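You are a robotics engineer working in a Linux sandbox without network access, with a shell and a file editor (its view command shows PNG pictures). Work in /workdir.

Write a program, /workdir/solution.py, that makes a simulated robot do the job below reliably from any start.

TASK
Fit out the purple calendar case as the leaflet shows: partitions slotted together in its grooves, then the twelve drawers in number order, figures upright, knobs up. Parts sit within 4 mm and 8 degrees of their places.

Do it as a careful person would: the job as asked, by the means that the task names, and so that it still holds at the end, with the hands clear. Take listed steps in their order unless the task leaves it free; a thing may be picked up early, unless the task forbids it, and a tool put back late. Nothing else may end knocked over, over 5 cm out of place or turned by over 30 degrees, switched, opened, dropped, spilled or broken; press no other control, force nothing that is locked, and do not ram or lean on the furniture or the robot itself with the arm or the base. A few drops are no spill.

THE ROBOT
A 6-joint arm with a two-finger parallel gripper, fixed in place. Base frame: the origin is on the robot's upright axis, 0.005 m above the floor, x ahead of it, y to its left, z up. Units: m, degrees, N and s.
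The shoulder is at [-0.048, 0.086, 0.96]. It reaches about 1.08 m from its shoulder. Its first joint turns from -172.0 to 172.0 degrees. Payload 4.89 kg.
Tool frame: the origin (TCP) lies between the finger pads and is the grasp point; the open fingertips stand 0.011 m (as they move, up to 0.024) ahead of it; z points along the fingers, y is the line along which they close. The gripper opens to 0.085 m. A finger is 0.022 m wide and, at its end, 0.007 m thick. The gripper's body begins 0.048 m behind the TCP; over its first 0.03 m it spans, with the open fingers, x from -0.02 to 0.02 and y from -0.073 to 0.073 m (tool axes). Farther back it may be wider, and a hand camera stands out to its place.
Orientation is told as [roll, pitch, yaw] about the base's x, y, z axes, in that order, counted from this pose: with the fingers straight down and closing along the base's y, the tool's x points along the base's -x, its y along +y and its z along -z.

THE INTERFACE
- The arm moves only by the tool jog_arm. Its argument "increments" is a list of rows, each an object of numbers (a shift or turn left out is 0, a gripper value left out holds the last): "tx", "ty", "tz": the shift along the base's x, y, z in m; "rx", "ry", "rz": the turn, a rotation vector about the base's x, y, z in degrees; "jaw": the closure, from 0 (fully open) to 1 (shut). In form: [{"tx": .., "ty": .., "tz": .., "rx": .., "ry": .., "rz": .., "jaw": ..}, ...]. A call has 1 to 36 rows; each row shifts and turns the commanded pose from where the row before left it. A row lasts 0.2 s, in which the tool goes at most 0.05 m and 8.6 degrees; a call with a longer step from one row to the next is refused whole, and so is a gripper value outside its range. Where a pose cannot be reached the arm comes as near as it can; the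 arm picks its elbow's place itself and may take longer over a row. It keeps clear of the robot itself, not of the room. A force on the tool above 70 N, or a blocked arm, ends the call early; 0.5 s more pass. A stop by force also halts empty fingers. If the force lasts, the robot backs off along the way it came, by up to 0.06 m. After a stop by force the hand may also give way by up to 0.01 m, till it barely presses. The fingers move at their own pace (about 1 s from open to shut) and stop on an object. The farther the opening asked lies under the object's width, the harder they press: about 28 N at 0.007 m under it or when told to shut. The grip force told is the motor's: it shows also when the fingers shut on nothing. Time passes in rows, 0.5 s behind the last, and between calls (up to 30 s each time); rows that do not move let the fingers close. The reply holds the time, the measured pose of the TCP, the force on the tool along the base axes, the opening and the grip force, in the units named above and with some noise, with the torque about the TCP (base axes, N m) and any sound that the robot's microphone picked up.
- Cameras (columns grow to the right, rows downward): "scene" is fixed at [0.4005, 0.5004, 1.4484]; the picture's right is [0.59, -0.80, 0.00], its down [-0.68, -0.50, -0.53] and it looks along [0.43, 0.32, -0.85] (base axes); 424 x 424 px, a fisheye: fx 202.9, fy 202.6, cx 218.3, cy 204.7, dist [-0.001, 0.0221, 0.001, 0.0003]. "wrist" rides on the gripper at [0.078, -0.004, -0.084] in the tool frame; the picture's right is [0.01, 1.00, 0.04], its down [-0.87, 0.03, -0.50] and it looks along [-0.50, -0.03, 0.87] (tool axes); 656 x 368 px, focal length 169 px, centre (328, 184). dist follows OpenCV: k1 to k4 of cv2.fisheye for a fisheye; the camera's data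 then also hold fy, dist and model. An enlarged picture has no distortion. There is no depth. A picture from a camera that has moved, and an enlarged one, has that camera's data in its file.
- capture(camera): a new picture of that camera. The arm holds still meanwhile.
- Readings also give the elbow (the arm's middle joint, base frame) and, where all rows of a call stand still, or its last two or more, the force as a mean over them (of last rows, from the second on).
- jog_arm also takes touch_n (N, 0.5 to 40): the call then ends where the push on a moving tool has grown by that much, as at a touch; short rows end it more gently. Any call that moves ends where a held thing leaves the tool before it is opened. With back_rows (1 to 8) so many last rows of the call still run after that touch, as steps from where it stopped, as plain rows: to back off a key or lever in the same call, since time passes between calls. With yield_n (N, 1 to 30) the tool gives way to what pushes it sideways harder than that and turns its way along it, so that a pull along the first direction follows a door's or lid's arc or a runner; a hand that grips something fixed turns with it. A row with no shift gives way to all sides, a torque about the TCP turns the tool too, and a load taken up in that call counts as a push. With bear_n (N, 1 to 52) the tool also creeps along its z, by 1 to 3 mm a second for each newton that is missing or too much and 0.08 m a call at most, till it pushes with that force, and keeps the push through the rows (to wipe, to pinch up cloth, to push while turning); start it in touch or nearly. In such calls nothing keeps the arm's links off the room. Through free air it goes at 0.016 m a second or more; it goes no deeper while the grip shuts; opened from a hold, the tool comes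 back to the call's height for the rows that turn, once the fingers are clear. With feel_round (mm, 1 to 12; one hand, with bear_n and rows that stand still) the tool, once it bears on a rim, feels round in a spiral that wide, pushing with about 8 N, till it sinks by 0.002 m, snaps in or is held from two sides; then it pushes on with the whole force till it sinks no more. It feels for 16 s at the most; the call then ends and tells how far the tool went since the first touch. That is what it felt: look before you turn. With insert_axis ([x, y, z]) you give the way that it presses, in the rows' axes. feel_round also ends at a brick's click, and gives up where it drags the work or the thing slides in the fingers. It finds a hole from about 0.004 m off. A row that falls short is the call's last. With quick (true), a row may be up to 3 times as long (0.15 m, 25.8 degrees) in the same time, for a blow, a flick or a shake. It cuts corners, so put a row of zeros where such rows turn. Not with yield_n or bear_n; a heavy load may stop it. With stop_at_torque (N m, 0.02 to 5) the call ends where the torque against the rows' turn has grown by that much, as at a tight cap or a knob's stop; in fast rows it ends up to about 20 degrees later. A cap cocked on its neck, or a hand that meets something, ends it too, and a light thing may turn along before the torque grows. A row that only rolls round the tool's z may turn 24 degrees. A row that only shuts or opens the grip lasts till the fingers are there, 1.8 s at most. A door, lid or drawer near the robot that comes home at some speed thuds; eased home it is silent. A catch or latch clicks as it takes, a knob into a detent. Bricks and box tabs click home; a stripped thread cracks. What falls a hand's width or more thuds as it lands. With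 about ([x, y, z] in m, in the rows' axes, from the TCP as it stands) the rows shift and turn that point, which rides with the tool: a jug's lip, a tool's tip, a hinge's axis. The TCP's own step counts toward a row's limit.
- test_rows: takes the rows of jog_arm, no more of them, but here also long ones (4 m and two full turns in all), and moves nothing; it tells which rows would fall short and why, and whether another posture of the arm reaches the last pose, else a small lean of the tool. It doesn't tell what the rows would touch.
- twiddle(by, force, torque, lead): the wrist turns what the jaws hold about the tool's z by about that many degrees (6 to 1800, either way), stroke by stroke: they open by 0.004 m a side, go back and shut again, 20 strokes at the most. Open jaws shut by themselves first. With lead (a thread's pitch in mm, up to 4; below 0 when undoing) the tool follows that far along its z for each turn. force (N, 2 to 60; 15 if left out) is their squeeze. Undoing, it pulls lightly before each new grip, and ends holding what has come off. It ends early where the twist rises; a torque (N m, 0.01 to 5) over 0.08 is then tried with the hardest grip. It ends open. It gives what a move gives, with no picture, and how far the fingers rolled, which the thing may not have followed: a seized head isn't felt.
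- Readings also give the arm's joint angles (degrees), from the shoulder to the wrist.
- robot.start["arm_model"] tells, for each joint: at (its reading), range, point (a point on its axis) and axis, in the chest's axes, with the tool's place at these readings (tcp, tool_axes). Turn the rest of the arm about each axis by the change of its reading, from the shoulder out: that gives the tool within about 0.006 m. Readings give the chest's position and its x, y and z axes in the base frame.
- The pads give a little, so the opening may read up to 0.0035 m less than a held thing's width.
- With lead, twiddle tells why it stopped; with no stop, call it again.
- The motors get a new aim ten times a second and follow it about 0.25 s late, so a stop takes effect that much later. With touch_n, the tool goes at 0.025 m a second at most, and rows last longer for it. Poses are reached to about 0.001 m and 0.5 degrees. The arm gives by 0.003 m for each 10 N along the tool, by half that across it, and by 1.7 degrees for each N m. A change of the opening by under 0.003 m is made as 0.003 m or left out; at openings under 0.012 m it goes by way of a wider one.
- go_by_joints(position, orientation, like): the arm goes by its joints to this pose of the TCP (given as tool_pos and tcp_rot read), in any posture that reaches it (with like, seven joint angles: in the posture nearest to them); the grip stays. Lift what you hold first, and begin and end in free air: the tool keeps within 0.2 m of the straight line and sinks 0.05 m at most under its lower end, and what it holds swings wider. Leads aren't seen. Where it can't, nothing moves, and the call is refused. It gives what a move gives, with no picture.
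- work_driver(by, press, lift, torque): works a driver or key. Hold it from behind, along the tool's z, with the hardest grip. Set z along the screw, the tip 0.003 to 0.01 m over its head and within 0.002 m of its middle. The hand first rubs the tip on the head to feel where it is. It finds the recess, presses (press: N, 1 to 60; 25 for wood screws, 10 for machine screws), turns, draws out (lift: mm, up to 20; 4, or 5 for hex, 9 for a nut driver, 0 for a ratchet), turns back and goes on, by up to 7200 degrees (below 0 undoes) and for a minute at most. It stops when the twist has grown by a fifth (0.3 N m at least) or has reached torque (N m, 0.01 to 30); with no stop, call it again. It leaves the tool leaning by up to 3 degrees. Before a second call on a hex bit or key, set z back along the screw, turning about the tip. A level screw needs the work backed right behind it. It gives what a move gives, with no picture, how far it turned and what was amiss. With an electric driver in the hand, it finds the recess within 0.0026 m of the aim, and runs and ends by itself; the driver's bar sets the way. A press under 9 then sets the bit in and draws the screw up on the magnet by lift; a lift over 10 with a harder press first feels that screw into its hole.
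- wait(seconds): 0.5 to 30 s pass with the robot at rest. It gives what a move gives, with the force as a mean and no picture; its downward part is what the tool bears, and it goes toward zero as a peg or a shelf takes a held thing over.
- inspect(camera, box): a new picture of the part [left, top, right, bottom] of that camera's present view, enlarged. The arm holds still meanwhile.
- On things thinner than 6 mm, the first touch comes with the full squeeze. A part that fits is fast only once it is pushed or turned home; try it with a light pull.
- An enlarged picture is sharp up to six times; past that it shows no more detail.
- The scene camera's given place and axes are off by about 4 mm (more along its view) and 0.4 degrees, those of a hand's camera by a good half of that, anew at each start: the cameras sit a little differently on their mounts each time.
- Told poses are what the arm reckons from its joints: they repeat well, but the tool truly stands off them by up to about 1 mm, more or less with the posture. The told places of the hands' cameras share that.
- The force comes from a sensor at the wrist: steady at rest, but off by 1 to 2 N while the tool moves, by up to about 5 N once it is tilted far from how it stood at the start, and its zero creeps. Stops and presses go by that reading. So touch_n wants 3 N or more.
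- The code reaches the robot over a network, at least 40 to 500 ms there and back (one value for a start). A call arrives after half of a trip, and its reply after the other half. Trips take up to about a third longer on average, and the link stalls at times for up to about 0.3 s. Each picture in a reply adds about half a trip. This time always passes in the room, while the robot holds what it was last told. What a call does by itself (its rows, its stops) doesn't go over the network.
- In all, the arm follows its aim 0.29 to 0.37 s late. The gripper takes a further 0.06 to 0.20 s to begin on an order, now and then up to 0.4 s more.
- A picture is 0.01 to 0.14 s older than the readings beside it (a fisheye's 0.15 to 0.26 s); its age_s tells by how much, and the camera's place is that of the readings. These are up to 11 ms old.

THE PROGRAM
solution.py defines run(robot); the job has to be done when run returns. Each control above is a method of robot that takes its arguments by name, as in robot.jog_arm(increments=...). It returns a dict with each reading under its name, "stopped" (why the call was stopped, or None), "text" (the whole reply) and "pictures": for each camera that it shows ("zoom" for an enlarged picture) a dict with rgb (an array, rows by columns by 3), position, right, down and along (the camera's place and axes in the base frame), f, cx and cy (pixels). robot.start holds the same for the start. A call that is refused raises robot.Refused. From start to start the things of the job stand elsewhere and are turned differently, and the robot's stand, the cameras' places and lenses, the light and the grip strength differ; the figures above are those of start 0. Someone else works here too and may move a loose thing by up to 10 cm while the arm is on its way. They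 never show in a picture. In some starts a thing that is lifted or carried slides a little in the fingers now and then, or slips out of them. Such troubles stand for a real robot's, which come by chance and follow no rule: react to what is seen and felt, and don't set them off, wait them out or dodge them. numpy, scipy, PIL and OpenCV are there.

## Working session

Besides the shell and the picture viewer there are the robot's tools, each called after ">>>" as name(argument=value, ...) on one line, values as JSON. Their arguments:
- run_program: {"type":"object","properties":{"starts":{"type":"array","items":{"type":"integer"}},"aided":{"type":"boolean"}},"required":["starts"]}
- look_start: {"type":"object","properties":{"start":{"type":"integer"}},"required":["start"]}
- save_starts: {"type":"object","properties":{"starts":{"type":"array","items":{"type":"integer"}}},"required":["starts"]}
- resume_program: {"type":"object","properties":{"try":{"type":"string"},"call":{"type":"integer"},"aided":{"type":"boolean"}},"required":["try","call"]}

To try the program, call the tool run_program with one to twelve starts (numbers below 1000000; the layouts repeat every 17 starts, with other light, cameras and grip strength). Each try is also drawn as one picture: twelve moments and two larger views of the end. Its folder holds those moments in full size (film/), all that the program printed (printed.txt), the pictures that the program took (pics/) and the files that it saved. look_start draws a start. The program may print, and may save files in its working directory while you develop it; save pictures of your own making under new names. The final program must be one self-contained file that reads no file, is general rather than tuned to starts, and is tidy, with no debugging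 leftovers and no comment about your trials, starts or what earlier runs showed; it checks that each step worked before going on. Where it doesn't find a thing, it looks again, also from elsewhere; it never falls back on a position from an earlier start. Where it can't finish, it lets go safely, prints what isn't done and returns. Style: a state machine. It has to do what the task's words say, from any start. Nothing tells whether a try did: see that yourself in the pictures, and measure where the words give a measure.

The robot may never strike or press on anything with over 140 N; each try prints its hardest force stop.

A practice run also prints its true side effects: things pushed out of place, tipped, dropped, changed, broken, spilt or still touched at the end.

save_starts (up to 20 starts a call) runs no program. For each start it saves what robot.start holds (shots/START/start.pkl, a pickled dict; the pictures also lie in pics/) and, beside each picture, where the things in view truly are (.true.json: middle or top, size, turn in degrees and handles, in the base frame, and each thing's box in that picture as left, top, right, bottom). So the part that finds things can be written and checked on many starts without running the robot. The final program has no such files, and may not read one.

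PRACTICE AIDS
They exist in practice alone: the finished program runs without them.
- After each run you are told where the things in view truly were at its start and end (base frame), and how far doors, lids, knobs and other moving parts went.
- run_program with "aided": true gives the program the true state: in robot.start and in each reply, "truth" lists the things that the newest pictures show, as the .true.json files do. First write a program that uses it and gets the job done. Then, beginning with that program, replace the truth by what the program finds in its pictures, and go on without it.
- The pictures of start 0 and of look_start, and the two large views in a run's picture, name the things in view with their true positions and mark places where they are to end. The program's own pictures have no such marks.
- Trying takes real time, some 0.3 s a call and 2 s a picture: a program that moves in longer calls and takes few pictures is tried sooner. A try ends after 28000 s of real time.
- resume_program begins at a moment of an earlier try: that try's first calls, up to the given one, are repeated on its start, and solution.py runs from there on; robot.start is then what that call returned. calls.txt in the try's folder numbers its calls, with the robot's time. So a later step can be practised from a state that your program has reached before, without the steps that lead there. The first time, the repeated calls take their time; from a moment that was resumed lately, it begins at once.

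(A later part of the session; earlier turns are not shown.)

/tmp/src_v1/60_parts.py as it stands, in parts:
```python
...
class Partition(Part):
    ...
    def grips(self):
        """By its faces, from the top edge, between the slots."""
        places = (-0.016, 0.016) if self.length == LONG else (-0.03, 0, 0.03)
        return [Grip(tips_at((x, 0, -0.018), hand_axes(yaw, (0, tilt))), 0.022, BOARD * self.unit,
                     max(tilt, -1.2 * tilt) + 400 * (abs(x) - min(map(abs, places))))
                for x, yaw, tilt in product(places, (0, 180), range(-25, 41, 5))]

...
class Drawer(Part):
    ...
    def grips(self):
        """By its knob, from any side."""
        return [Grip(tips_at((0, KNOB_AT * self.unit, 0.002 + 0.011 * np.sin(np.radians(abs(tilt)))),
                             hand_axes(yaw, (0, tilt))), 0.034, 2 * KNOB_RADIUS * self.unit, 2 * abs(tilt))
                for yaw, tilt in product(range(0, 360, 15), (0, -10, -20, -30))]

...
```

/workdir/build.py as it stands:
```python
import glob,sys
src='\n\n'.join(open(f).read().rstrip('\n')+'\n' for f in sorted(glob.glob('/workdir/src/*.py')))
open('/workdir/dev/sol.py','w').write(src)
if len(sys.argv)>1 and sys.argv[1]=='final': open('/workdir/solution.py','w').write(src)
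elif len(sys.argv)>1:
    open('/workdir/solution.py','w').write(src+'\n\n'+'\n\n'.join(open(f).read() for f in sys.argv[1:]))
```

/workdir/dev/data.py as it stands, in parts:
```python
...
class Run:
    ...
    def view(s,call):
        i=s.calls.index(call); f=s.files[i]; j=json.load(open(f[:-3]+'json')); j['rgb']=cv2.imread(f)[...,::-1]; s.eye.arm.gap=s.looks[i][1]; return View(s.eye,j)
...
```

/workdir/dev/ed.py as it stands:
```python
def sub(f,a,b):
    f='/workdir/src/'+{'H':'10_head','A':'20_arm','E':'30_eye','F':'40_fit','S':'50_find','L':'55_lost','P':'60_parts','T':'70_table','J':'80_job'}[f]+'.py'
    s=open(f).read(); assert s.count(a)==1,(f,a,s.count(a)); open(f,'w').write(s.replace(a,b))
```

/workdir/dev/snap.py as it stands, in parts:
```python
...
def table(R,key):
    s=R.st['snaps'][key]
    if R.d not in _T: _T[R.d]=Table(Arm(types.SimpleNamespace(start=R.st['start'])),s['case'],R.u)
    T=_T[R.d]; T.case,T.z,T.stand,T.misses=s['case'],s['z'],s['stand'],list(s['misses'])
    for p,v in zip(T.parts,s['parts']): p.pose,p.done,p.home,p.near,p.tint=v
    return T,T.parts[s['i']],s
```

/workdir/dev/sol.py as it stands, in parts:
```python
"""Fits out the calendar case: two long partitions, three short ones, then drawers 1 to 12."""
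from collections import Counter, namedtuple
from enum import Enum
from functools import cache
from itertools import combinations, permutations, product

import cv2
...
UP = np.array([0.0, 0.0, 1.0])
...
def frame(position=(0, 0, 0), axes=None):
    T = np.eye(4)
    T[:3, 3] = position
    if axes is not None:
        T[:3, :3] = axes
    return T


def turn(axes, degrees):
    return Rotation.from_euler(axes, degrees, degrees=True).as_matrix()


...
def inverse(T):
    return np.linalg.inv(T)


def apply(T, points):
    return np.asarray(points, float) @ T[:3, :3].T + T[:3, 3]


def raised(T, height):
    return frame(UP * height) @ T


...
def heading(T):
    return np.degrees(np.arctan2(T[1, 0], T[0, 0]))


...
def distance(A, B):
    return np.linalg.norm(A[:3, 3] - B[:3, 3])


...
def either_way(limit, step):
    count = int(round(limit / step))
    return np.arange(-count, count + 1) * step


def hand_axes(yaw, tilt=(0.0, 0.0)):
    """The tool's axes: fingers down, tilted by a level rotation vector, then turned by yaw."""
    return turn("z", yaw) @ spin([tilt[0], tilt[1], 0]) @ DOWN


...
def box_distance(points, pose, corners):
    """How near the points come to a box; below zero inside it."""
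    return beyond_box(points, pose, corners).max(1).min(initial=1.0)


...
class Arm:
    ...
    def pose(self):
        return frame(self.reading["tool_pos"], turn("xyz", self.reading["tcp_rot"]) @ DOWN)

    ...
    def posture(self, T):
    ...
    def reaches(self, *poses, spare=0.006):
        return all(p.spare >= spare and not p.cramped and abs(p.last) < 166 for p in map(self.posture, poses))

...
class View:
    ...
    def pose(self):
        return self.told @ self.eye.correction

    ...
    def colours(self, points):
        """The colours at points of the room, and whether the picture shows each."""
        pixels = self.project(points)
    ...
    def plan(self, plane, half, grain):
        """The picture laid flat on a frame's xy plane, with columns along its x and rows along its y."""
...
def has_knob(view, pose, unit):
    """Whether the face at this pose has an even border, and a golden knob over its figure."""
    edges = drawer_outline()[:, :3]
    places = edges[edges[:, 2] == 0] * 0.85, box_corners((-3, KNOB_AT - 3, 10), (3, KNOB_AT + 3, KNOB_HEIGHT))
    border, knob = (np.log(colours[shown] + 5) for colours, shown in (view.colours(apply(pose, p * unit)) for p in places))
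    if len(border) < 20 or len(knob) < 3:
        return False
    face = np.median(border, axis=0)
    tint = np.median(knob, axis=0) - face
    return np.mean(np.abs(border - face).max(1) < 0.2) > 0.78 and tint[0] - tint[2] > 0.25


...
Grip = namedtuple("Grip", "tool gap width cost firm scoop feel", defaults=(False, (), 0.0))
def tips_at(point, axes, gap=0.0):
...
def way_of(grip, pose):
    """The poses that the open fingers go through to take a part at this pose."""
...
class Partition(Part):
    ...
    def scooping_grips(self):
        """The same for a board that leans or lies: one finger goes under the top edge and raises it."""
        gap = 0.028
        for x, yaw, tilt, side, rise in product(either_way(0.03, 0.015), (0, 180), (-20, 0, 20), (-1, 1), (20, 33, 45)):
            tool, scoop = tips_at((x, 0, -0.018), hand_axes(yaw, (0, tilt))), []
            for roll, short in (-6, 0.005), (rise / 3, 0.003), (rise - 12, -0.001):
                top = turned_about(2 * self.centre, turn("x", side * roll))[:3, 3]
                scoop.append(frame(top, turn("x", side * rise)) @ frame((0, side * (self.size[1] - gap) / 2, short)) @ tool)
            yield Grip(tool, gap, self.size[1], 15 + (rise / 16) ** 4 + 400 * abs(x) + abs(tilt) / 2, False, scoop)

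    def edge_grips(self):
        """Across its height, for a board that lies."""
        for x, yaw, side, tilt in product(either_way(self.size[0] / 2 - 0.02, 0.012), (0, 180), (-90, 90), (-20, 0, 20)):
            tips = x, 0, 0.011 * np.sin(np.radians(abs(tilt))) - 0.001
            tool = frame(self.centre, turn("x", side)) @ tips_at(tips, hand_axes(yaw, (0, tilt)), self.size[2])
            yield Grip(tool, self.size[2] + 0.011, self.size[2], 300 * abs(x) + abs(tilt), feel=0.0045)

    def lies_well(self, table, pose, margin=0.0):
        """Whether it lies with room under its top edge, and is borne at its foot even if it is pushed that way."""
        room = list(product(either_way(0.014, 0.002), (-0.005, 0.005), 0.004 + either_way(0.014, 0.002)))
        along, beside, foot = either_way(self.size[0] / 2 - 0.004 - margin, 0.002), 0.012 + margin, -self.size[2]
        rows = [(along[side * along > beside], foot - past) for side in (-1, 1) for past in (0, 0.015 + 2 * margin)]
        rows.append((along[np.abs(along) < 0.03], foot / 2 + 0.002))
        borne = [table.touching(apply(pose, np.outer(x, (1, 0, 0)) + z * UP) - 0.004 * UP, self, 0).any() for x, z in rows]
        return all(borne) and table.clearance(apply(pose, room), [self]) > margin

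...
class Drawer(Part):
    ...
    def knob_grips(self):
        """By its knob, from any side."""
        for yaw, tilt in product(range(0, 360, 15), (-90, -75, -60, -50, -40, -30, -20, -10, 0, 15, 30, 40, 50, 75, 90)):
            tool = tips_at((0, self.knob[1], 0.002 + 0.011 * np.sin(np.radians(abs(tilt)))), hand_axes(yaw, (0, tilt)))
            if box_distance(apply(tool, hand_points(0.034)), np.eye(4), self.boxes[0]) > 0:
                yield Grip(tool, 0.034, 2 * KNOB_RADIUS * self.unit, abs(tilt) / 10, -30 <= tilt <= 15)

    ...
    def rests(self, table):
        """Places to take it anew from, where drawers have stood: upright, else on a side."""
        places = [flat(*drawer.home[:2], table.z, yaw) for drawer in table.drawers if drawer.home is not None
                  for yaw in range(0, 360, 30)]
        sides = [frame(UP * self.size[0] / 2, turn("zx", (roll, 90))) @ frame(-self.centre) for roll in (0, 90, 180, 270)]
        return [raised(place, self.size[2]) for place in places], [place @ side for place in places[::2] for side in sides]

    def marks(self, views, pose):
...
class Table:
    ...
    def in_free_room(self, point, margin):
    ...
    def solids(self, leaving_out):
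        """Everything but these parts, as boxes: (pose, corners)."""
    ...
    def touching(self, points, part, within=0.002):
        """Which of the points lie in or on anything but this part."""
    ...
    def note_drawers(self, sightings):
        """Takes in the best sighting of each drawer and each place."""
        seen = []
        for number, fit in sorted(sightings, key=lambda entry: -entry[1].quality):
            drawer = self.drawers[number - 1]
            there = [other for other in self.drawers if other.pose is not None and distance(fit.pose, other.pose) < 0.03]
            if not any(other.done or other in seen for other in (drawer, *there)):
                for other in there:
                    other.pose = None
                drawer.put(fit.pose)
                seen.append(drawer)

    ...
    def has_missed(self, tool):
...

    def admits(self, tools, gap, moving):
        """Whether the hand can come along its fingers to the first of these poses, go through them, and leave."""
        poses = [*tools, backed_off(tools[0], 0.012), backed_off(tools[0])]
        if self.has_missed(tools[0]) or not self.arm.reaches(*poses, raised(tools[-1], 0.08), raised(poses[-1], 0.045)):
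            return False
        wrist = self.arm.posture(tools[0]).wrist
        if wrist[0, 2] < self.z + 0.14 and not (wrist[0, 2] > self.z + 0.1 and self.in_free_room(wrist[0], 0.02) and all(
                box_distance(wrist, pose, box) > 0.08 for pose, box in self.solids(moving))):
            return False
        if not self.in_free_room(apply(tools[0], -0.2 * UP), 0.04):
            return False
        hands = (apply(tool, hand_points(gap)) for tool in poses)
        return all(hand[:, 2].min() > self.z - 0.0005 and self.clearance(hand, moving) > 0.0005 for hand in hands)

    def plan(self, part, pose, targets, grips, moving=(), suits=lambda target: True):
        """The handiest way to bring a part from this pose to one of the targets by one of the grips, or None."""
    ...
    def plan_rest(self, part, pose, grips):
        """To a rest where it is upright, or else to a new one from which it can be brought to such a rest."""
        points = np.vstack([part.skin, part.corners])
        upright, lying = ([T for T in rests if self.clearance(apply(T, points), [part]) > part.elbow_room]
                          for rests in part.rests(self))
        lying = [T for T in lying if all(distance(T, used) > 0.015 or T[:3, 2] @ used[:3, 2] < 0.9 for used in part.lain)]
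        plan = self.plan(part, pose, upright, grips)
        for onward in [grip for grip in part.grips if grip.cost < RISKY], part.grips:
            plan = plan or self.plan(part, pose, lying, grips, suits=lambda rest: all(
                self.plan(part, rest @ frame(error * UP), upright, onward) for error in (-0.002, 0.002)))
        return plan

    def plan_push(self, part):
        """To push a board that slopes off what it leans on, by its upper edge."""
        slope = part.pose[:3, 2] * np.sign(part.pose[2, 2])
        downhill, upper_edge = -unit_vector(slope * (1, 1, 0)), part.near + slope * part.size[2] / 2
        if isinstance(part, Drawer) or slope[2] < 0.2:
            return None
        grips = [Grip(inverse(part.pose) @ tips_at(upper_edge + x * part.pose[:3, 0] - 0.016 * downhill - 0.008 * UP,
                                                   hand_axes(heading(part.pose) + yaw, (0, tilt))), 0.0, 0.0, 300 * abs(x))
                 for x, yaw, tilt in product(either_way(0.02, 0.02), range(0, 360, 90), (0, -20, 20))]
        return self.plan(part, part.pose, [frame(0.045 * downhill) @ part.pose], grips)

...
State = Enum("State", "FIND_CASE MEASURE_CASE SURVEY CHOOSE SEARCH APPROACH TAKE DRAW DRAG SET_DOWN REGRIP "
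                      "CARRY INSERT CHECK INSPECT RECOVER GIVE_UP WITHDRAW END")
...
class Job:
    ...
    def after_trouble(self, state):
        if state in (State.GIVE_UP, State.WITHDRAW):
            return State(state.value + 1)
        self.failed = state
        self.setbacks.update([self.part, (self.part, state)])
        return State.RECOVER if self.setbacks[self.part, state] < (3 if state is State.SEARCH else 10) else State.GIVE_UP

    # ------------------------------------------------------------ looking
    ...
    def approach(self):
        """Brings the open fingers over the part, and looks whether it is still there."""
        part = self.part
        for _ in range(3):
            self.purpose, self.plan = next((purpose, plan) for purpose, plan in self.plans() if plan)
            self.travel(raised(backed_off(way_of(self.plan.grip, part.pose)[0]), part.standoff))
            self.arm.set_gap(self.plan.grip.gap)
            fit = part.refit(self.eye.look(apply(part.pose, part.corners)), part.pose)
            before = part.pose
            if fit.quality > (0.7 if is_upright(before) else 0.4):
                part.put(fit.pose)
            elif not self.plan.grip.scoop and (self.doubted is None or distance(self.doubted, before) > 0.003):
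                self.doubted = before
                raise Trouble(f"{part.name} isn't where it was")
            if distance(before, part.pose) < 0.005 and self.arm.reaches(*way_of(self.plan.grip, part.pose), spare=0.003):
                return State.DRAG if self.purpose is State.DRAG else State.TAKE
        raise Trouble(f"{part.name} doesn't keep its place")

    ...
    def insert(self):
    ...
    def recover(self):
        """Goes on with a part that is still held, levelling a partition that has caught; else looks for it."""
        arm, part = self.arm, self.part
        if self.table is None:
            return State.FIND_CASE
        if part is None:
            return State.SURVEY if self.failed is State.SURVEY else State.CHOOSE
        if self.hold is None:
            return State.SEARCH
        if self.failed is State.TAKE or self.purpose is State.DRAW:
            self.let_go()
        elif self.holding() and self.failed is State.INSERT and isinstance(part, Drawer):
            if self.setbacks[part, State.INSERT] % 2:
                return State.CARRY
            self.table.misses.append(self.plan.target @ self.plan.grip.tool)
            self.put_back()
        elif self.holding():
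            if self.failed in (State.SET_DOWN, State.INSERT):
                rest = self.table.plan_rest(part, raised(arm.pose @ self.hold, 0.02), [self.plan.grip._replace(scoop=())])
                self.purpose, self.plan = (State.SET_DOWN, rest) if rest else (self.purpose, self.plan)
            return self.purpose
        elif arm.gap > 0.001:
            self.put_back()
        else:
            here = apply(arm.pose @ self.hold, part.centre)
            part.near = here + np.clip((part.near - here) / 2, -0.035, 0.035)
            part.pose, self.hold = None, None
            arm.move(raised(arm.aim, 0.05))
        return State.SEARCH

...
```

```bash
cd /workdir && cp -r src /tmp/src_v4 && cat src/30_eye* src/40_fit*; sed -n 1,72p src/50_find*; sed -n 123,200p src/50_find*
```

```text
# ---------------------------------------------------------------- the hand camera

def camera_frame(picture):
    axes = np.column_stack([picture["right"], picture["down"], picture["along"]])
    return frame(picture["position"], Rotation.from_matrix(axes).as_matrix())


def tip_length(gap):
    """How far the fingertips stand ahead of the TCP; the fingers swing on links."""
    return TIP - 0.013 * (max(gap - 0.01, 0) / 0.075) ** 2


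def hand_hulls(gap):
    """Convex pieces of the gripper, as corner points in the tool frame."""
    tip, inner = tip_length(gap), gap / 2 - 0.0008
    hulls = [box_corners((-0.03, -0.05, -0.075), (0.03, 0.05, -0.05))]
    pad = box_corners((-0.012, inner, tip - 0.04), (0.012, inner + 0.009, tip + 0.0008))
    joint = box_corners((-0.019, inner, tip - 0.052), (0.019, inner + 0.026, tip - 0.039))
    back = box_corners((-0.009, inner, tip - 0.04), (0.009, inner + 0.016, tip - 0.008))
    knuckle = box_corners((-0.021, 0.0, -0.06), (0.021, 0.075, -0.045))
    for side in (1, -1):
        hulls += [piece * (1, side, 1) for piece in (pad, np.vstack([back, joint]), np.vstack([joint, knuckle]))]
    return hulls


@cache
def hand_points(gap):
    """Points all over the hand, its camera and the wrist, and between the fingertips, in the tool frame."""
    ring = [(0.042 * np.cos(a), 0.042 * np.sin(a), z) for a in np.arange(8) * np.pi / 4 for z in (-0.075, -0.2)]
    hulls = hand_hulls(gap) + [np.array(ring), box_corners((0.04, -0.02, -0.115), (0.103, 0.014, -0.074)),
                               box_corners((-0.07, -0.016, -0.11), (-0.04, 0.016, -0.074))]
    points = [np.linspace(a, b, 5) for hull in hulls for a, b in combinations(hull, 2)]
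    swept = list(product((-0.011, 0, 0.011), either_way(gap / 2, 0.002), [tip_length(gap) - 0.003]))
    return np.unique(np.round(np.vstack(points + swept), 4), axis=0)


class View:
    """One picture, with the camera's place and a mask of what the hand hides."""

    def __init__(self, eye, picture):
        self.eye = eye
        self.told = camera_frame(picture)
        self.f = picture["f"]
        self.centre = np.array([picture["cx"], picture["cy"]]) - 0.5
        self.image = cv2.GaussianBlur(picture["rgb"].astype(np.float32), (0, 0), 0.7)
        self.open = np.ones(self.image.shape[:2], np.uint8)
        for hull in hand_hulls(eye.arm.gap):
            self.hide(apply(self.tool, hull))

    @property
    def pose(self):
        return self.told @ self.eye.correction

    @property
    def tool(self):
        return self.told @ inverse(self.eye.mount)

    def pixels(self, in_camera):
        return in_camera[..., :2] / np.maximum(in_camera[..., 2:], 0.005) * self.f + self.centre

    def rays(self, pixels):
        return unit_vector((pixels - self.centre) @ self.pose[:3, :2].T + self.f * self.pose[:3, 2])

    def seen_from(self, pose, points):
        """The directions to the camera from points of a thing at this pose, in its frame."""
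        return unit_vector(apply(inverse(pose), self.pose[:3, 3]) - points)

    def project(self, points):
        return self.pixels(apply(inverse(self.pose), points))

    def hide(self, corners):
        cv2.fillConvexPoly(self.open, cv2.convexHull(np.round(self.project(corners)).astype(np.int32)), 0)

    def shows(self, pixels):
        return sample(self.open, pixels, cv2.INTER_NEAREST) > 0

    def colours(self, points):
        """The colours at points of the room, and whether the picture shows each."""
        pixels = self.project(points)
        return sample(self.image, pixels.clip(0, np.subtract(self.open.shape[::-1], 1))), self.shows(pixels)

    def plan(self, plane, half, grain):
        """The picture laid flat on a frame's xy plane, with columns along its x and rows along its y."""
        x, y = np.meshgrid(either_way(half[0], grain), either_way(half[1], grain))
        return self.colours(apply(plane, np.dstack([x, y, np.zeros_like(x)])))

    def middle(self, z):
        """The point at this height that the middle of the picture shows."""
        ray = self.rays(np.array(self.open.shape[::-1]) / 2)
        return self.pose[:3, 3] + ray * (z - self.pose[2, 3]) / ray[2]


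def sample(image, pixels, how=cv2.INTER_LINEAR):
    """The image's values at an array of (column, row) places; zero outside it."""
    count = pixels.size // 2
    grid = np.zeros((count // 1024 + 1, 1024, 2), np.float32)
    grid.reshape(-1, 2)[:count] = np.clip(pixels.reshape(-1, 2), -9, 9999)
    values = cv2.remap(image, grid, None, how)
    return values.reshape(-1, *image.shape[2:])[:count].reshape(pixels.shape[:-1] + image.shape[2:])


class Eye:
    """The hand camera. Its told place on the hand is put right by `correction`."""

    def __init__(self, robot, arm):
        self.robot, self.arm = robot, arm
        picture = robot.start["pictures"]["wrist"]
        self.f = picture["f"]
        self.centre = np.array([picture["cx"], picture["cy"]])
        self.size = np.array(picture["rgb"].shape[1::-1], float)
        self.mount = inverse(arm.pose) @ camera_frame(picture)
        self.mounts = [self.mount]
        self.correction = np.eye(4)

    def look(self, points=None, margin=6):
        """A picture enlarged to hold these points of the room, or the whole view."""
        low, high = np.zeros(2), self.size
        if points is not None:
            seen = apply(inverse(self.arm.pose @ self.mount @ self.correction), points)
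            pixels = seen[:, :2] / np.maximum(seen[:, 2:], 0.01) * self.f + self.centre
            low, high = np.clip([pixels.min(0) - margin, pixels.max(0) + margin], 0, self.size)
            half = self.size / 2 * np.clip(((high - low) / self.size).max(), 1 / 6, 1)
            middle = np.clip((low + high) / 2, half, self.size - half)
            low, high = middle - half, middle + half
        box = np.round(np.r_[low, high]).astype(int).tolist()
        picture = self.robot.inspect(camera="wrist", box=box)["pictures"]["zoom"]
        self.mounts.append(inverse(self.arm.pose) @ camera_frame(picture))
        mean = np.median(self.mounts, axis=0)
        self.mount = frame(mean[:3, 3], Rotation.from_matrix(mean[:3, :3]).as_matrix())
        return View(self, picture)

    def facing(self, point, wanted, yaw):
        """The tool pose that looks at the point from the wanted place, or from as near to it as the arm gets."""
        ray = hand_axes(yaw) @ self.mount[:3, :3] @ unit_vector(np.array([0, -0.25, 1]))
        for retreat in np.r_[0:0.4:0.015, -0.015:-0.2:-0.015]:
            place = wanted + self.arm.inward(point) * retreat
            axes = spin(swing(ray, point - place)) @ hand_axes(yaw)
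            pose = frame(place - axes @ self.mount[:3, 3], axes)
            if self.arm.reaches(pose, spare=0.012):
                return pose
        raise Trouble("there is no pose to look from")
# ---------------------------------------------------------------- fitting outlines to pictures
# An outline has a row for each point on an edge: its place, the edge's direction, the direction in
# which the picture gets brighter (zero if unknown), and the normals of the two faces that meet there.

Fit = namedtuple("Fit", "pose quality")


def edge(a, b, count, faces=(UP, UP), brighter=(0, 0, 0)):
    a, b = np.asarray(a, float), np.asarray(b, float)
    places = a + np.outer((np.arange(count) + 0.5) / count, b - a)
    return np.hstack([places, np.tile(np.r_[unit_vector(b - a), brighter, faces[0], faces[1]], (count, 1))])


def box_outline(half, counts):
    """The twelve edges of a box that hangs below the origin."""
    rows, axes = [], np.eye(3)
    for i, a, b in product(range(3), (-1, 1), (-1, 1)):
        faces = axes[(i + 1) % 3] * a, axes[(i + 2) % 3] * b
        middle, along = (faces[0] + faces[1] - UP) * half, axes[i] * half * 0.92
        rows.append(edge(middle - along, middle + along, counts[i], faces))
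    return np.vstack(rows)


def case_outline():
    """The rim: where the dark wall meets the light liner, and the mouths of the grooves."""
    rows = []
    for axis, side in product((0, 1), (-1, 1)):
        out, along, cells = np.eye(3)[axis] * side, np.eye(3)[1 - axis], 3 + axis
        wall = out * (CASE_HALF[axis] - CASE_WALL)
        for k in range(cells):
            middle = wall + along * (k - (cells - 1) / 2) * PITCH
            rows.append(edge(middle - 19 * along, middle + 19 * along, 10, brighter=-out))
            for end in (-1, 1):
                if 0 <= k + end < cells:
                    mouth = middle + along * end * (PITCH / 2 - 3.8)
                    rows.append(edge(mouth, mouth - out * CASE_LINER, 1, brighter=-along * end))
    return np.vstack(rows)


def drawer_outline():
    """The box, and the mouth of its open side."""
    half, out = DRAWER / 2, (0, 1, 0)
    mouth = box_corners((DRAWER_WALL - half, half, DRAWER_WALL - DEPTH), (half - DRAWER_WALL, half, -DRAWER_FRONT))
    return np.vstack([box_outline(np.array([half, half, DEPTH / 2]), (14, 14, 10))]
                     + [edge(mouth[a], mouth[b], 8, (out, out)) for a, b in ((0, 1), (1, 5), (5, 4), (4, 0))])


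def slots_of(length):
    return PITCH * (np.array([-1.0, 0.0, 1.0]) if length == LONG else np.array([-0.5, 0.5]))


def partition_outline(length):
    """The board's edges without the slots' mouths and the cut lower corners."""
    rows = box_outline(np.array([length, BOARD, DEPTH]) / 2, (48, 3, 10))
    x, z = rows[:, 0], rows[:, 2]
    rows[z == 0, 6:9] = (UP - rows[:, 9:12] - rows[:, 12:15])[z == 0]
    slotted_side = z > -1 if length == LONG else z < 1 - DEPTH
    mouth = slotted_side & (np.abs(x[:, None] - slots_of(length)).min(1) < 6)
    return rows[~mouth & ~((np.abs(x) > length / 2 - 4) & (z < 6 - DEPTH))]


def scaled(outline, unit):
    return np.hstack([outline[:, :3] * unit, outline[:, 3:]])


def moved(T, outline):
    return np.hstack([apply(T, outline[:, :3])] + [v @ T[:3, :3].T for v in np.hsplit(outline[:, 3:], 4)])


def traced(view, to_camera, outline):
    """An outline in the picture, for one transform to the camera or a stack of them.

    Returns its pixels, their normals, the sign of the step along these, and which points are in sight."""
    axes, origin = np.swapaxes(to_camera[..., :3, :3], -1, -2), to_camera[..., None, :3, 3]
    at, ahead, brighter = (view.pixels((outline[:, :3] + 1e-4 * d) @ axes + origin)
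                           for d in (0, outline[:, 3:6], outline[:, 6:9]))
    normal = unit_vector(ahead - at)[..., ::-1] * (1, -1)
    sign = np.sign(np.round(((brighter - at) * normal).sum(-1), 9))
    sight = unit_vector(inverse(to_camera)[..., None, :3, 3] - outline[:, :3])
    facing = np.maximum((sight * outline[:, 9:12]).sum(-1), (sight * outline[:, 12:15]).sum(-1)) > 0.07
    return at, normal, sign, facing & view.shows(at + 2 * normal) & view.shows(at - 2 * normal)


def step_size(change, sign):
    return np.where(sign == 0, np.linalg.norm(change, axis=-1), np.maximum(change.sum(-1) * sign, 0) / 1.7)


def contrast(views, outline, poses, width=1.0):
    """For each of many poses, how sharply the pictures change across the outline (0 to 1)."""
    total, count = 0, 0.05 * len(outline)
    for view in views:
        at, normal, sign, shown = traced(view, inverse(view.pose) @ poses, outline)
        one, other = (sample(view.image, at + side * width * normal) + 12 for side in (1, -1))
        step = step_size(np.log(one / other), sign)
        total, count = total + (shown * step / (step + 0.15)).sum(-1), count + shown.sum(-1)
    return total / count


def offsets(**ranges):
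    """A stack of frames, for all combinations of the given shifts and turns."""
    axes = [ranges.get(name, [0.0]) for name in ("x", "y", "z", "rx", "ry", "rz")]
    x = np.stack(np.meshgrid(*axes), -1).reshape(-1, 6)
    steps = np.tile(np.eye(4), (len(x), 1, 1))
    steps[:, :3, 3], steps[:, :3, :3] = x[:, :3], Rotation.from_rotvec(x[:, 3:], degrees=True).as_matrix()
    return steps


def best_pose(views, outline, guess, width=1.0, **ranges):
    """The pose of best contrast among all that lie off the guess by the given shifts and turns."""
    poses = guess @ offsets(**ranges)
    scores = [contrast(views, outline, some, width) for some in np.array_split(poses, len(poses) // 2000 + 1)]
    return poses[np.concatenate(scores).argmax()]


def find_edges(view, to_camera, outline, reach):
    """Looks across each edge for the step in colour.

    Returns the points in sight, the edges' normals in the picture, where along these the steps lie,
    and whether there was a step at all."""
    at, normal, sign, shown = traced(view, to_camera, outline)
    points, at, normal, sign = outline[shown, :3], at[shown], normal[shown], sign[shown, None]
    along = normal[:, ::-1] * (1, -1)
    radius = np.clip(reach * view.f / np.maximum(apply(to_camera, points)[:, 2:], 0.05), 2, 60)
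    widest = np.ceil(radius.max(initial=2)) + 1
    shifts = np.arange(-widest, widest + 0.1, 0.5)
    across = at[:, None] + normal[:, None] * shifts[:, None]
    profile = np.mean([sample(view.image, across + along[:, None] * k) for k in (-2, -1, 0, 1, 2)], axis=0)
    step = step_size(profile[:, 2:] - profile[:, :-2], sign)
    shifts, before, here, after = shifts[2:-2], step[:, :-2], step[:, 1:-1], step[:, 2:]
    usable = (here >= before) & (here > after) & (np.abs(shifts) <= radius) & view.shows(across[:, 2:-2])
    merit = usable * np.sqrt(here) * (1 - 0.5 * (shifts / radius) ** 2)
    best = np.arange(len(at)), merit.argmax(1)
    bend = np.minimum(before[best] - 2 * here[best] + after[best], -1e-6)
    found = (at * normal).sum(1) + shifts[best[1]] + np.clip(0.25 * (before[best] - after[best]) / bend, -0.5, 0.5)
    return points, normal, found, usable[best] & (here[best] > 2.5)


def fit_outline(views, outline, place, spread, reaches):
    """Finds the values x for which place(x, i), the transform to camera i, lays the outline on its edges.

    The values are drawn toward zero according to their spread. Returns them and the share of the
    points in sight that lie on an edge."""
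    spread = np.asarray(spread, float)
    x = np.zeros(len(spread))
    for reach in reaches:
        marks = [find_edges(view, place(x, i), outline, reach) for i, view in enumerate(views)]
        distinct = np.concatenate([mark[3] for mark in marks])
        if distinct.sum() < 12:
            return x, 0.0

        def misses(values):
            return np.concatenate([(view.pixels(apply(place(values, i), points)) * normal).sum(1) - found
                                   for i, (view, (points, normal, found, _)) in enumerate(zip(views, marks))])

        slopes = np.column_stack([(misses(x + d) - misses(x)) / 1e-4 for d in np.diag(spread) * 1e-4])
        for _ in range(6):
            miss = misses(x)
            noise = max(0.25, 1.5 * np.median(np.abs(miss[distinct])))
            weight = distinct / (1 + (miss / (2 * noise)) ** 2) ** 2 / (8 * noise ** 2)
            normal_matrix = slopes.T @ (slopes * weight[:, None]) + np.eye(len(x))
            x = x - spread * np.linalg.solve(normal_matrix, slopes.T @ (weight * miss) + x / spread)
    return x, float(np.mean(distinct & (np.abs(misses(x)) < 1.2)))


def fit_pose(views, outline, guess, spread, reaches):
    """Refines a thing's pose. The spread is given along and about its own axes."""
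    cameras = [inverse(view.pose) for view in views]

    def place(x, i):
        shift = x[3 + 3 * i:6 + 3 * i] if i else np.zeros(3)
        return cameras[i] @ frame(shift) @ guess @ nudge(x)

    x, quality = fit_outline(views, outline, place, np.r_[spread, [0.0003] * 3 * (len(views) - 1)], reaches)
    return Fit(guess @ nudge(x), quality)
# ---------------------------------------------------------------- finding things in pictures

def rectangles(view, centre, radius, halves, grain, count):
    """The level rectangles near a point that lie best on edges, as (frame, index of its half sizes)."""
    found = []
    step = np.degrees(1.3 * grain / np.max(halves))
    for yaw in np.arange(0, 90 if np.ptp(halves[0]) < grain else 180, step):
        plane = flat(*centre, yaw)
        colours, shown = view.plan(plane, (radius, radius), grain)
        shade, shown = np.log(colours + 12), cv2.erode(shown.astype(np.uint8), None, borderValue=0)
        slopes = [np.linalg.norm(cv2.Sobel(shade, -1, *order, scale=1 / 4), axis=2) for order in ((1, 0), (0, 1))]
        edges = [shown * np.maximum(a - 1.5 * b, 0) / (a + 0.06) for a, b in (slopes, slopes[::-1])]
        for index, half in enumerate(halves):
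            wide, high = np.round(half / grain).astype(int)
            upright, level = cv2.blur(edges[0], (1, 2 * high - 1)), cv2.blur(edges[1], (2 * wide - 1, 1))
            score = (upright[high:-high, :-2 * wide] * upright[high:-high, 2 * wide:]
                     * level[:-2 * high, wide:-wide] * level[2 * high:, wide:-wide]).clip(0) ** 0.25
            for row, column in np.argwhere((score > 0.2) & (score == cv2.dilate(score, np.ones((5, 5))))):
                offset = (np.array([column + wide, row + high]) - len(shown) // 2) * grain
                found.append((score[row, column], plane @ frame(np.r_[offset, 0]), index))
    kept = []
    for _, pose, index in sorted(found, key=lambda entry: -entry[0]):
        if len(kept) < count and all(distance(pose, other) > 3 * grain or abs(index - i) > 1 for other, i in kept):
            kept.append((pose, index))
    return kept


def purple(colours):
    red, green, blue = np.moveaxis(colours, -1, 0)
    return (red + 2 * blue - 3 * green) / (red + green + blue + 10) > 0.12


def purple_share(view, poses, unit):
    """How much of the case's wall is purple where it is in view, for one pose or a stack of them."""
    outline = case_outline()
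    wall = (outline[:, :3] - outline[:, 6:9] * CASE_WALL / 2) * unit
    colours, shown = view.colours(wall @ np.swapaxes(poses[..., :3, :3], -1, -2) + poses[..., None, :3, 3])
    return (shown & purple(colours)).sum(-1) / np.maximum(shown.sum(-1), len(wall) / 4)


def fit_case(view, guess, unit, stretch=1e-6):
    """The case near a guess in one picture, its size free by the share `stretch`. Returns a fit and its unit."""
    outline, shifts = scaled(case_outline(), unit), either_way(0.007, 0.001)
    poses = guess @ offsets(x=shifts, y=shifts, rz=either_way(2, 0.7))
    width = max(1.0, 0.0008 * view.f / distance(view.pose, guess))
    guess = poses[np.argmax(contrast([view], outline, poses, width) * purple_share(view, poses, unit))]
    to_camera = inverse(view.pose) @ guess
    x, quality = fit_outline([view], outline, lambda v, _: to_camera @ flat(v[0], v[1], 0, v[2]) @ enlarged(v[3]),
                             [0.005, 0.005, 3, stretch], [0.003, 0.002, 0.001])
    pose, unit = guess @ flat(x[0], x[1], 0, x[2]), unit * (1 + x[3])
    return Fit(pose, quality * min(1, purple_share(view, pose, unit) / 0.8)), unit


def sight_case(view, centre, radius, units):
    """The case in one picture, taking its rim to lie at the centre's height. Returns a fit and its unit."""
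    found = [(Fit(None, 0.0), None)]
    for guess, index in rectangles(view, centre, radius, np.outer(units, CASE_HALF - CASE_WALL), 0.0025, 12):
        fit, unit = fit_case(view, guess, units[index], 0.03 if len(units) > 1 else 1e-6)
        _, shown = view.colours(apply(fit.pose, case_outline()[:, :3] * unit))
        found.append((Fit(fit.pose, fit.quality * shown.mean()), unit))
    return max(found, key=lambda entry: entry[0].quality)


def measure_case(views, guess, unit):
    """Fits the case, its unit and the camera's place on the hand to pictures from several sides."""
    def place(v, i):
        camera = frame(v[11 + 3 * i:14 + 3 * i]) @ views[i].told @ nudge(v[5:11])
        return inverse(camera) @ guess @ flat(*v[:4]) @ enlarged(v[4])

    spread = [0.02] * 3 + [5, 0.05] + [0.002] * 3 + [0.25] * 3 + [0.0002] * 3 * len(views)
    x, quality = fit_outline(views, scaled(case_outline(), unit), place, spread, [0.008, 0.005, 0.003, 0.0015, 0.001])
    return Fit(guess @ flat(*x[:4]), quality), unit * (1 + x[4]), nudge(x[5:11])

def sight_drawers(view, centre, radius, unit):
    """The upright drawers with their faces at the centre's height, as {number: fit}."""
    found, outline = {}, scaled(drawer_outline(), unit)
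    for square, _ in rectangles(view, centre, radius, [np.full(2, DRAWER * unit / 2)], 0.0016, 60):
        guess = max((square @ flat(0, 0, 0, yaw) for yaw in (0, 90, 180, 270)),
                    key=lambda pose: read_figure(view, pose, unit)[1])
        if read_figure(view, guess, unit)[1] > 0.5:
            fit = fit_pose([view], outline, guess, [0.003, 0.003, 0.0005, 0.1, 0.1, 4], [0.003, 0.002, 0.001])
            number, likeness = read_figure(view, fit.pose, unit)
            quality = fit.quality * likeness
            if quality > (found[number].quality if number in found else 0.6) and has_knob(view, fit.pose, unit):
                found[number] = Fit(fit.pose, quality)
    return found


def ridges(views, centre, radius, unit):
    """Light, level strips of a partition's length that all views agree on, as (frame, length), best first."""
    grain, found = 0.0015, []
    plans = [view.plan(frame(centre), (radius, radius), grain) for view in views]
    grey = np.min([np.where(shown, colours.min(2), 999) for colours, shown in plans], axis=0)
    grey, middle = np.log(grey + 12).astype(np.float32), len(grey) // 2
    for yaw in np.arange(0, 180, 1.5):
        turned = cv2.warpAffine(grey, cv2.getRotationMatrix2D((middle, middle), yaw, 1), grey.shape, borderValue=9)
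        ridge = turned - (np.roll(turned, 3, axis=0) + np.roll(turned, -3, axis=0)) / 2
        ridge = np.clip(ridge / 0.15, 0, 1) * (cv2.dilate(turned, None) < 6) - 0.5
        for length in (LONG, SHORT):
            score = cv2.blur(ridge, (int(length * unit / grain) | 1, 1)) * length
            for row, column in np.argwhere((score > 0.25 * length) & (score == cv2.dilate(score, np.ones((5, 31))))):
                offset = frame(((column - middle) * grain, (row - middle) * grain, 0))
                found.append((score[row, column], flat(*centre, yaw) @ offset, length))
    kept = []
    for _, pose, length in sorted(found, key=lambda entry: -entry[0]):
        if not any(in_line(pose, other, 0.004) for other, _ in kept):
            kept.append((pose, length))
    return kept


def in_line(pose, other, within):
    x, y, _ = apply(inverse(other), pose[:3, 3])
    return abs(x) < 0.1 and abs(y) < within


def partition_contrast(views, pose, length, unit):
    """The contrast along a partition's length or at either of its ends, whichever is least."""
    outline = partition_outline(length)
    pieces = np.abs(outline[:, 3]) > 0.5, outline[:, 0] == length / 2, outline[:, 0] == -length / 2
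    return min(contrast(views, scaled(outline[piece], unit), pose) for piece in pieces)


def sight_partitions(views, centre, radius, unit):
    """The partitions that stand on the table at the centre's height, or in the stand, as (fit, length)."""
    found = []
    for top, length in ridges(views, centre + UP * (DEPTH + STAND_BASE) * unit, radius, unit)[:24]:
        near = sorted(views, key=lambda view: distance(view.pose, top) + ~view.shows(view.project(top[:3, 3])))[:3]
        outline = scaled(partition_outline(length), unit)
        for slant, sunk in (0, 0), (-5, 0), (5, 0), (0, STAND_BASE * unit):
            pose = raised(top, -sunk) @ frame(axes=turn("x", slant))
            pose = best_pose(near, outline, pose, y=either_way(0.003, 0.0005), rz=either_way(1.2, 0.4))
            pose = best_pose(near, outline, pose, x=either_way(0.016, 0.001))
            pose = fit_pose(near, outline, pose, [0.003, 0.003, 0.001, 2, 0.3, 2], [0.001, 0.0007]).pose
            found.append((Fit(pose, partition_contrast(near, pose, length, unit)), length))
    kept = []
    for fit, length in sorted(found, key=lambda entry: -entry[0].quality):
        if fit.quality > 0.45 and not any(in_line(fit.pose, other.pose, 0.015) for other, _ in kept):
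            kept.append((fit, length))
    return kept
```

```bash
cd /workdir && awk 'length>120{print FILENAME":"FNR": "length}' src/*; python3 build.py; python3 - <<'E'
import ast,re,collections
s=open('/workdir/dev/sol.py').read(); t=ast.parse(s)
names=collections.Counter(re.findall(r'[A-Za-z_]\w*',s))
for n in ast.walk(t):
    if isinstance(n,(ast.FunctionDef,ast.ClassDef)) and names[n.name]<2: print('def',n.name)
    if isinstance(n,ast.Attribute) and isinstance(n.ctx,ast.Store) and names[n.attr]<2: print('attr',n.attr)
for n in t.body:
    if isinstance(n,ast.Assign):
        for x in ast.walk(n.targets[0]):
            if isinstance(x,ast.Name) and names[x.id]<2: print('const',x.id)
    if isinstance(n,(ast.Import,ast.ImportFrom)):
        for a in n.names:
            if names[a.asname or a.name]<2: print('imp',a.name)
for f in ast.walk(t):
    if isinstance(f,ast.FunctionDef):
        st={x.id for x in ast.walk(f) if isinstance(x,ast.Name) and isinstance(x.ctx,ast.Store)}|{a.arg for a in f.args.args}
        ld={x.id for x in ast.walk(f) if isinstance(x,ast.Name) and isinstance(x.ctx,ast.Load)}
        u=st-ld-{'_','self'}
        if u: print(f.name,u)
E
```

```text
src/50_find.py:116: 123
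src/60_parts.py:125: 124
src/60_parts.py:130: 121
src/60_parts.py:141: 123
src/60_parts.py:232: 121
src/60_parts.py:250: 122
src/60_parts.py:251: 123
src/70_table.py:95: 121
src/70_table.py:153: 121
src/70_table.py:192: 122
src/70_table.py:206: 123
src/80_job.py:53: 121
src/80_job.py:298: 121
src/80_job.py:460: 122
def find_case
def survey
def choose
def search
def approach
def drag
def set_down
def regrip
def carry
def insert
def check
def recover
def give_up
def withdraw
grips_at {'pose', 'table'}
```

```bash
cd /workdir && python3 - <<'E'
import sys; sys.path.insert(0,'dev')
from ed import *
sub('S','''    border, knob = (np.log(colours[shown] + 5) for colours, shown in (view.colours(apply(pose, p * unit)) for p in places))
''','''    seen = (view.colours(apply(pose, points * unit)) for points in places)
    border, knob = (np.log(colours[shown] + 5) for colours, shown in seen)
''')
sub('P','''                scoop.append(frame(top, turn("x", side * rise)) @ frame((0, side * (self.size[1] - gap) / 2, short)) @ tool)
''','''                beneath = frame((0, side * (self.size[1] - gap) / 2, short))
                scoop.append(frame(top, turn("x", side * rise)) @ beneath @ tool)
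''')
sub('P','''        for x, yaw, side, tilt in product(either_way(self.size[0] / 2 - 0.02, 0.012), (0, 180), (-90, 90), (-20, 0, 20)):
''','''        places = either_way(self.size[0] / 2 - 0.02, 0.012)
        for x, yaw, side, tilt in product(places, (0, 180), (-90, 90), (-20, 0, 20)):
''')
sub('P','''        borne = [table.touching(apply(pose, np.outer(x, (1, 0, 0)) + z * UP) - 0.004 * UP, self, 0).any() for x, z in rows]
        return all(borne) and table''','''        beneath = (apply(pose, np.outer(x, (1, 0, 0)) + z * UP) - 0.004 * UP for x, z in rows)
        borne = all(table.touching(points, self, 0).any() for points in beneath)
        return borne and table''')
sub('P','''        for yaw, tilt in product(range(0, 360, 15), (-90, -75, -60, -50, -40, -30, -20, -10, 0, 15, 30, 40, 50, 75, 90)):
''','''        tilts = -90, -75, -60, -50, -40, -30, -20, -10, 0, 15, 30, 40, 50, 75, 90
        for yaw, tilt in product(range(0, 360, 15), tilts):
''')
sub('P','''        sides = [frame(UP * self.size[0] / 2, turn("zx", (roll, 90))) @ frame(-self.centre) for roll in (0, 90, 180, 270)]
        return [raised(place, self.size[2]) for place in places], [place @ side for place in places[::2] for side in sides]
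''','''        lying = [place @ frame(UP * self.size[0] / 2, turn("zx", (roll, 90))) @ frame(-self.centre)
                 for place in places[::2] for roll in range(0, 360, 90)]
        return [raised(place, self.size[2]) for place in places], lying
''')
sub('T','''            there = [other for other in self.drawers if other.pose is not None and distance(fit.pose, other.pose) < 0.03]
''','''            there = [other for other in self.drawers
                     if other.pose is not None and distance(fit.pose, other.pose) < 0.03]
''')
sub('T','''        if self.has_missed(tools[0]) or not self.arm.reaches(*poses, raised(tools[-1], 0.08), raised(poses[-1], 0.045)):
            return False
        wrist = self.arm.posture(tools[0]).wrist
        if wrist[0, 2] < self.z + 0.14 and not (wrist[0, 2] > self.z + 0.1 and self.in_free_room(wrist[0], 0.02) and all(
                box_distance(wrist, pose, box) > 0.08 for pose, box in self.solids(moving))):
            return False
        if not self.in_free_room(apply(tools[0], -0.2 * UP), 0.04):
            return False
''','''        if self.has_missed(tools[0]) or not self.arm.reaches(*poses, raised(tools[-1], 0.08), raised(poses[-1], 0.045)):
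            return False
        if not self.has_room_for_wrist(tools[0], moving):
            return False
''')
sub('T','''    def admits(self, tools''','''    def has_room_for_wrist(self, tool, moving):
        wrist = self.arm.posture(tool).wrist
        height = wrist[0, 2] - self.z
        if height <= 0.1 or not self.in_free_room(apply(tool, -0.2 * UP), 0.04):
            return False
        gaps = (box_distance(wrist, pose, box) for pose, box in self.solids(moving))
        return height >= 0.14 or (self.in_free_room(wrist[0], 0.02) and min(gaps) > 0.08)

    def admits(self, tools''')
sub('T','''        lying = [T for T in lying if all(distance(T, used) > 0.015 or T[:3, 2] @ used[:3, 2] < 0.9 for used in part.lain)]
''','''        for used in part.lain:
            lying = [T for T in lying if distance(T, used) > 0.015 or T[:3, 2] @ used[:3, 2] < 0.9]
''')
sub('T','''        grips = [Grip(inverse(part.pose) @ tips_at(upper_edge + x * part.pose[:3, 0] - 0.016 * downhill - 0.008 * UP,
                                                   hand_axes(heading(part.pose) + yaw, (0, tilt))), 0.0, 0.0, 300 * abs(x))
                 for x, yaw, tilt in product(either_way(0.02, 0.02), range(0, 360, 90), (0, -20, 20))]
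''','''        behind, grips = upper_edge - 0.016 * downhill - 0.008 * UP, []
        for x, yaw, tilt in product(either_way(0.02, 0.02), range(0, 360, 90), (0, -20, 20)):
            tool = tips_at(behind + x * part.pose[:3, 0], hand_axes(heading(part.pose) + yaw, (0, tilt)))
            grips.append(Grip(inverse(part.pose) @ tool, 0.0, 0.0, 300 * abs(x)))
''')
sub('J','''        return State.RECOVER if self.setbacks[self.part, state] < (3 if state is State.SEARCH else 10) else State.GIVE_UP
''','''        patience = 3 if state is State.SEARCH else 10
        return State.RECOVER if self.setbacks[self.part, state] < patience else State.GIVE_UP
''')
sub('J','''            if distance(before, part.pose) < 0.005 and self.arm.reaches(*way_of(self.plan.grip, part.pose), spare=0.003):
''','''            in_reach = self.arm.reaches(*way_of(self.plan.grip, part.pose), spare=0.003)
            if in_reach and distance(before, part.pose) < 0.005:
''')
sub('J','''                rest = self.table.plan_rest(part, raised(arm.pose @ self.hold, 0.02), [self.plan.grip._replace(scoop=())])
''','''                grip = self.plan.grip._replace(scoop=())
                rest = self.table.plan_rest(part, raised(arm.pose @ self.hold, 0.02), [grip])
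''')
sub('H','''"""Fits out the calendar case: two long partitions, three short ones, then drawers 1 to 12."""
''','''"""Fits out the calendar case: two long partitions, three short ones, then drawers 1 to 12.

Everything is found with the hand camera, by laying outlines of the kit's parts on its pictures.
The state machine is the class Job, at the end.
"""
''')
E
awk 'length>120{print FILENAME":"FNR": "length}' src/*; python3 build.py final; python3 -c "import solution"; timeout 300 python3 dev/t_rests.py 2 5 | tail -8; timeout 250 python3 dev/t_plan2.py | tail -12
```

```text
2 ['24 up 154 ly, ok 18/77 3s', '24 up 252 ly, ok 2/42 2s']
5 ['24 up 138 ly, ok 19/69 4s', '24 up 242 ly, ok 13/41 3s']Traceback (most recent call last):
  File "/workdir/dev/t_plan2.py", line 11, in <module>
    for s in samples(sys.argv[1]):
                     ~~~~~~~~^^^
IndexError: list index out of range
```

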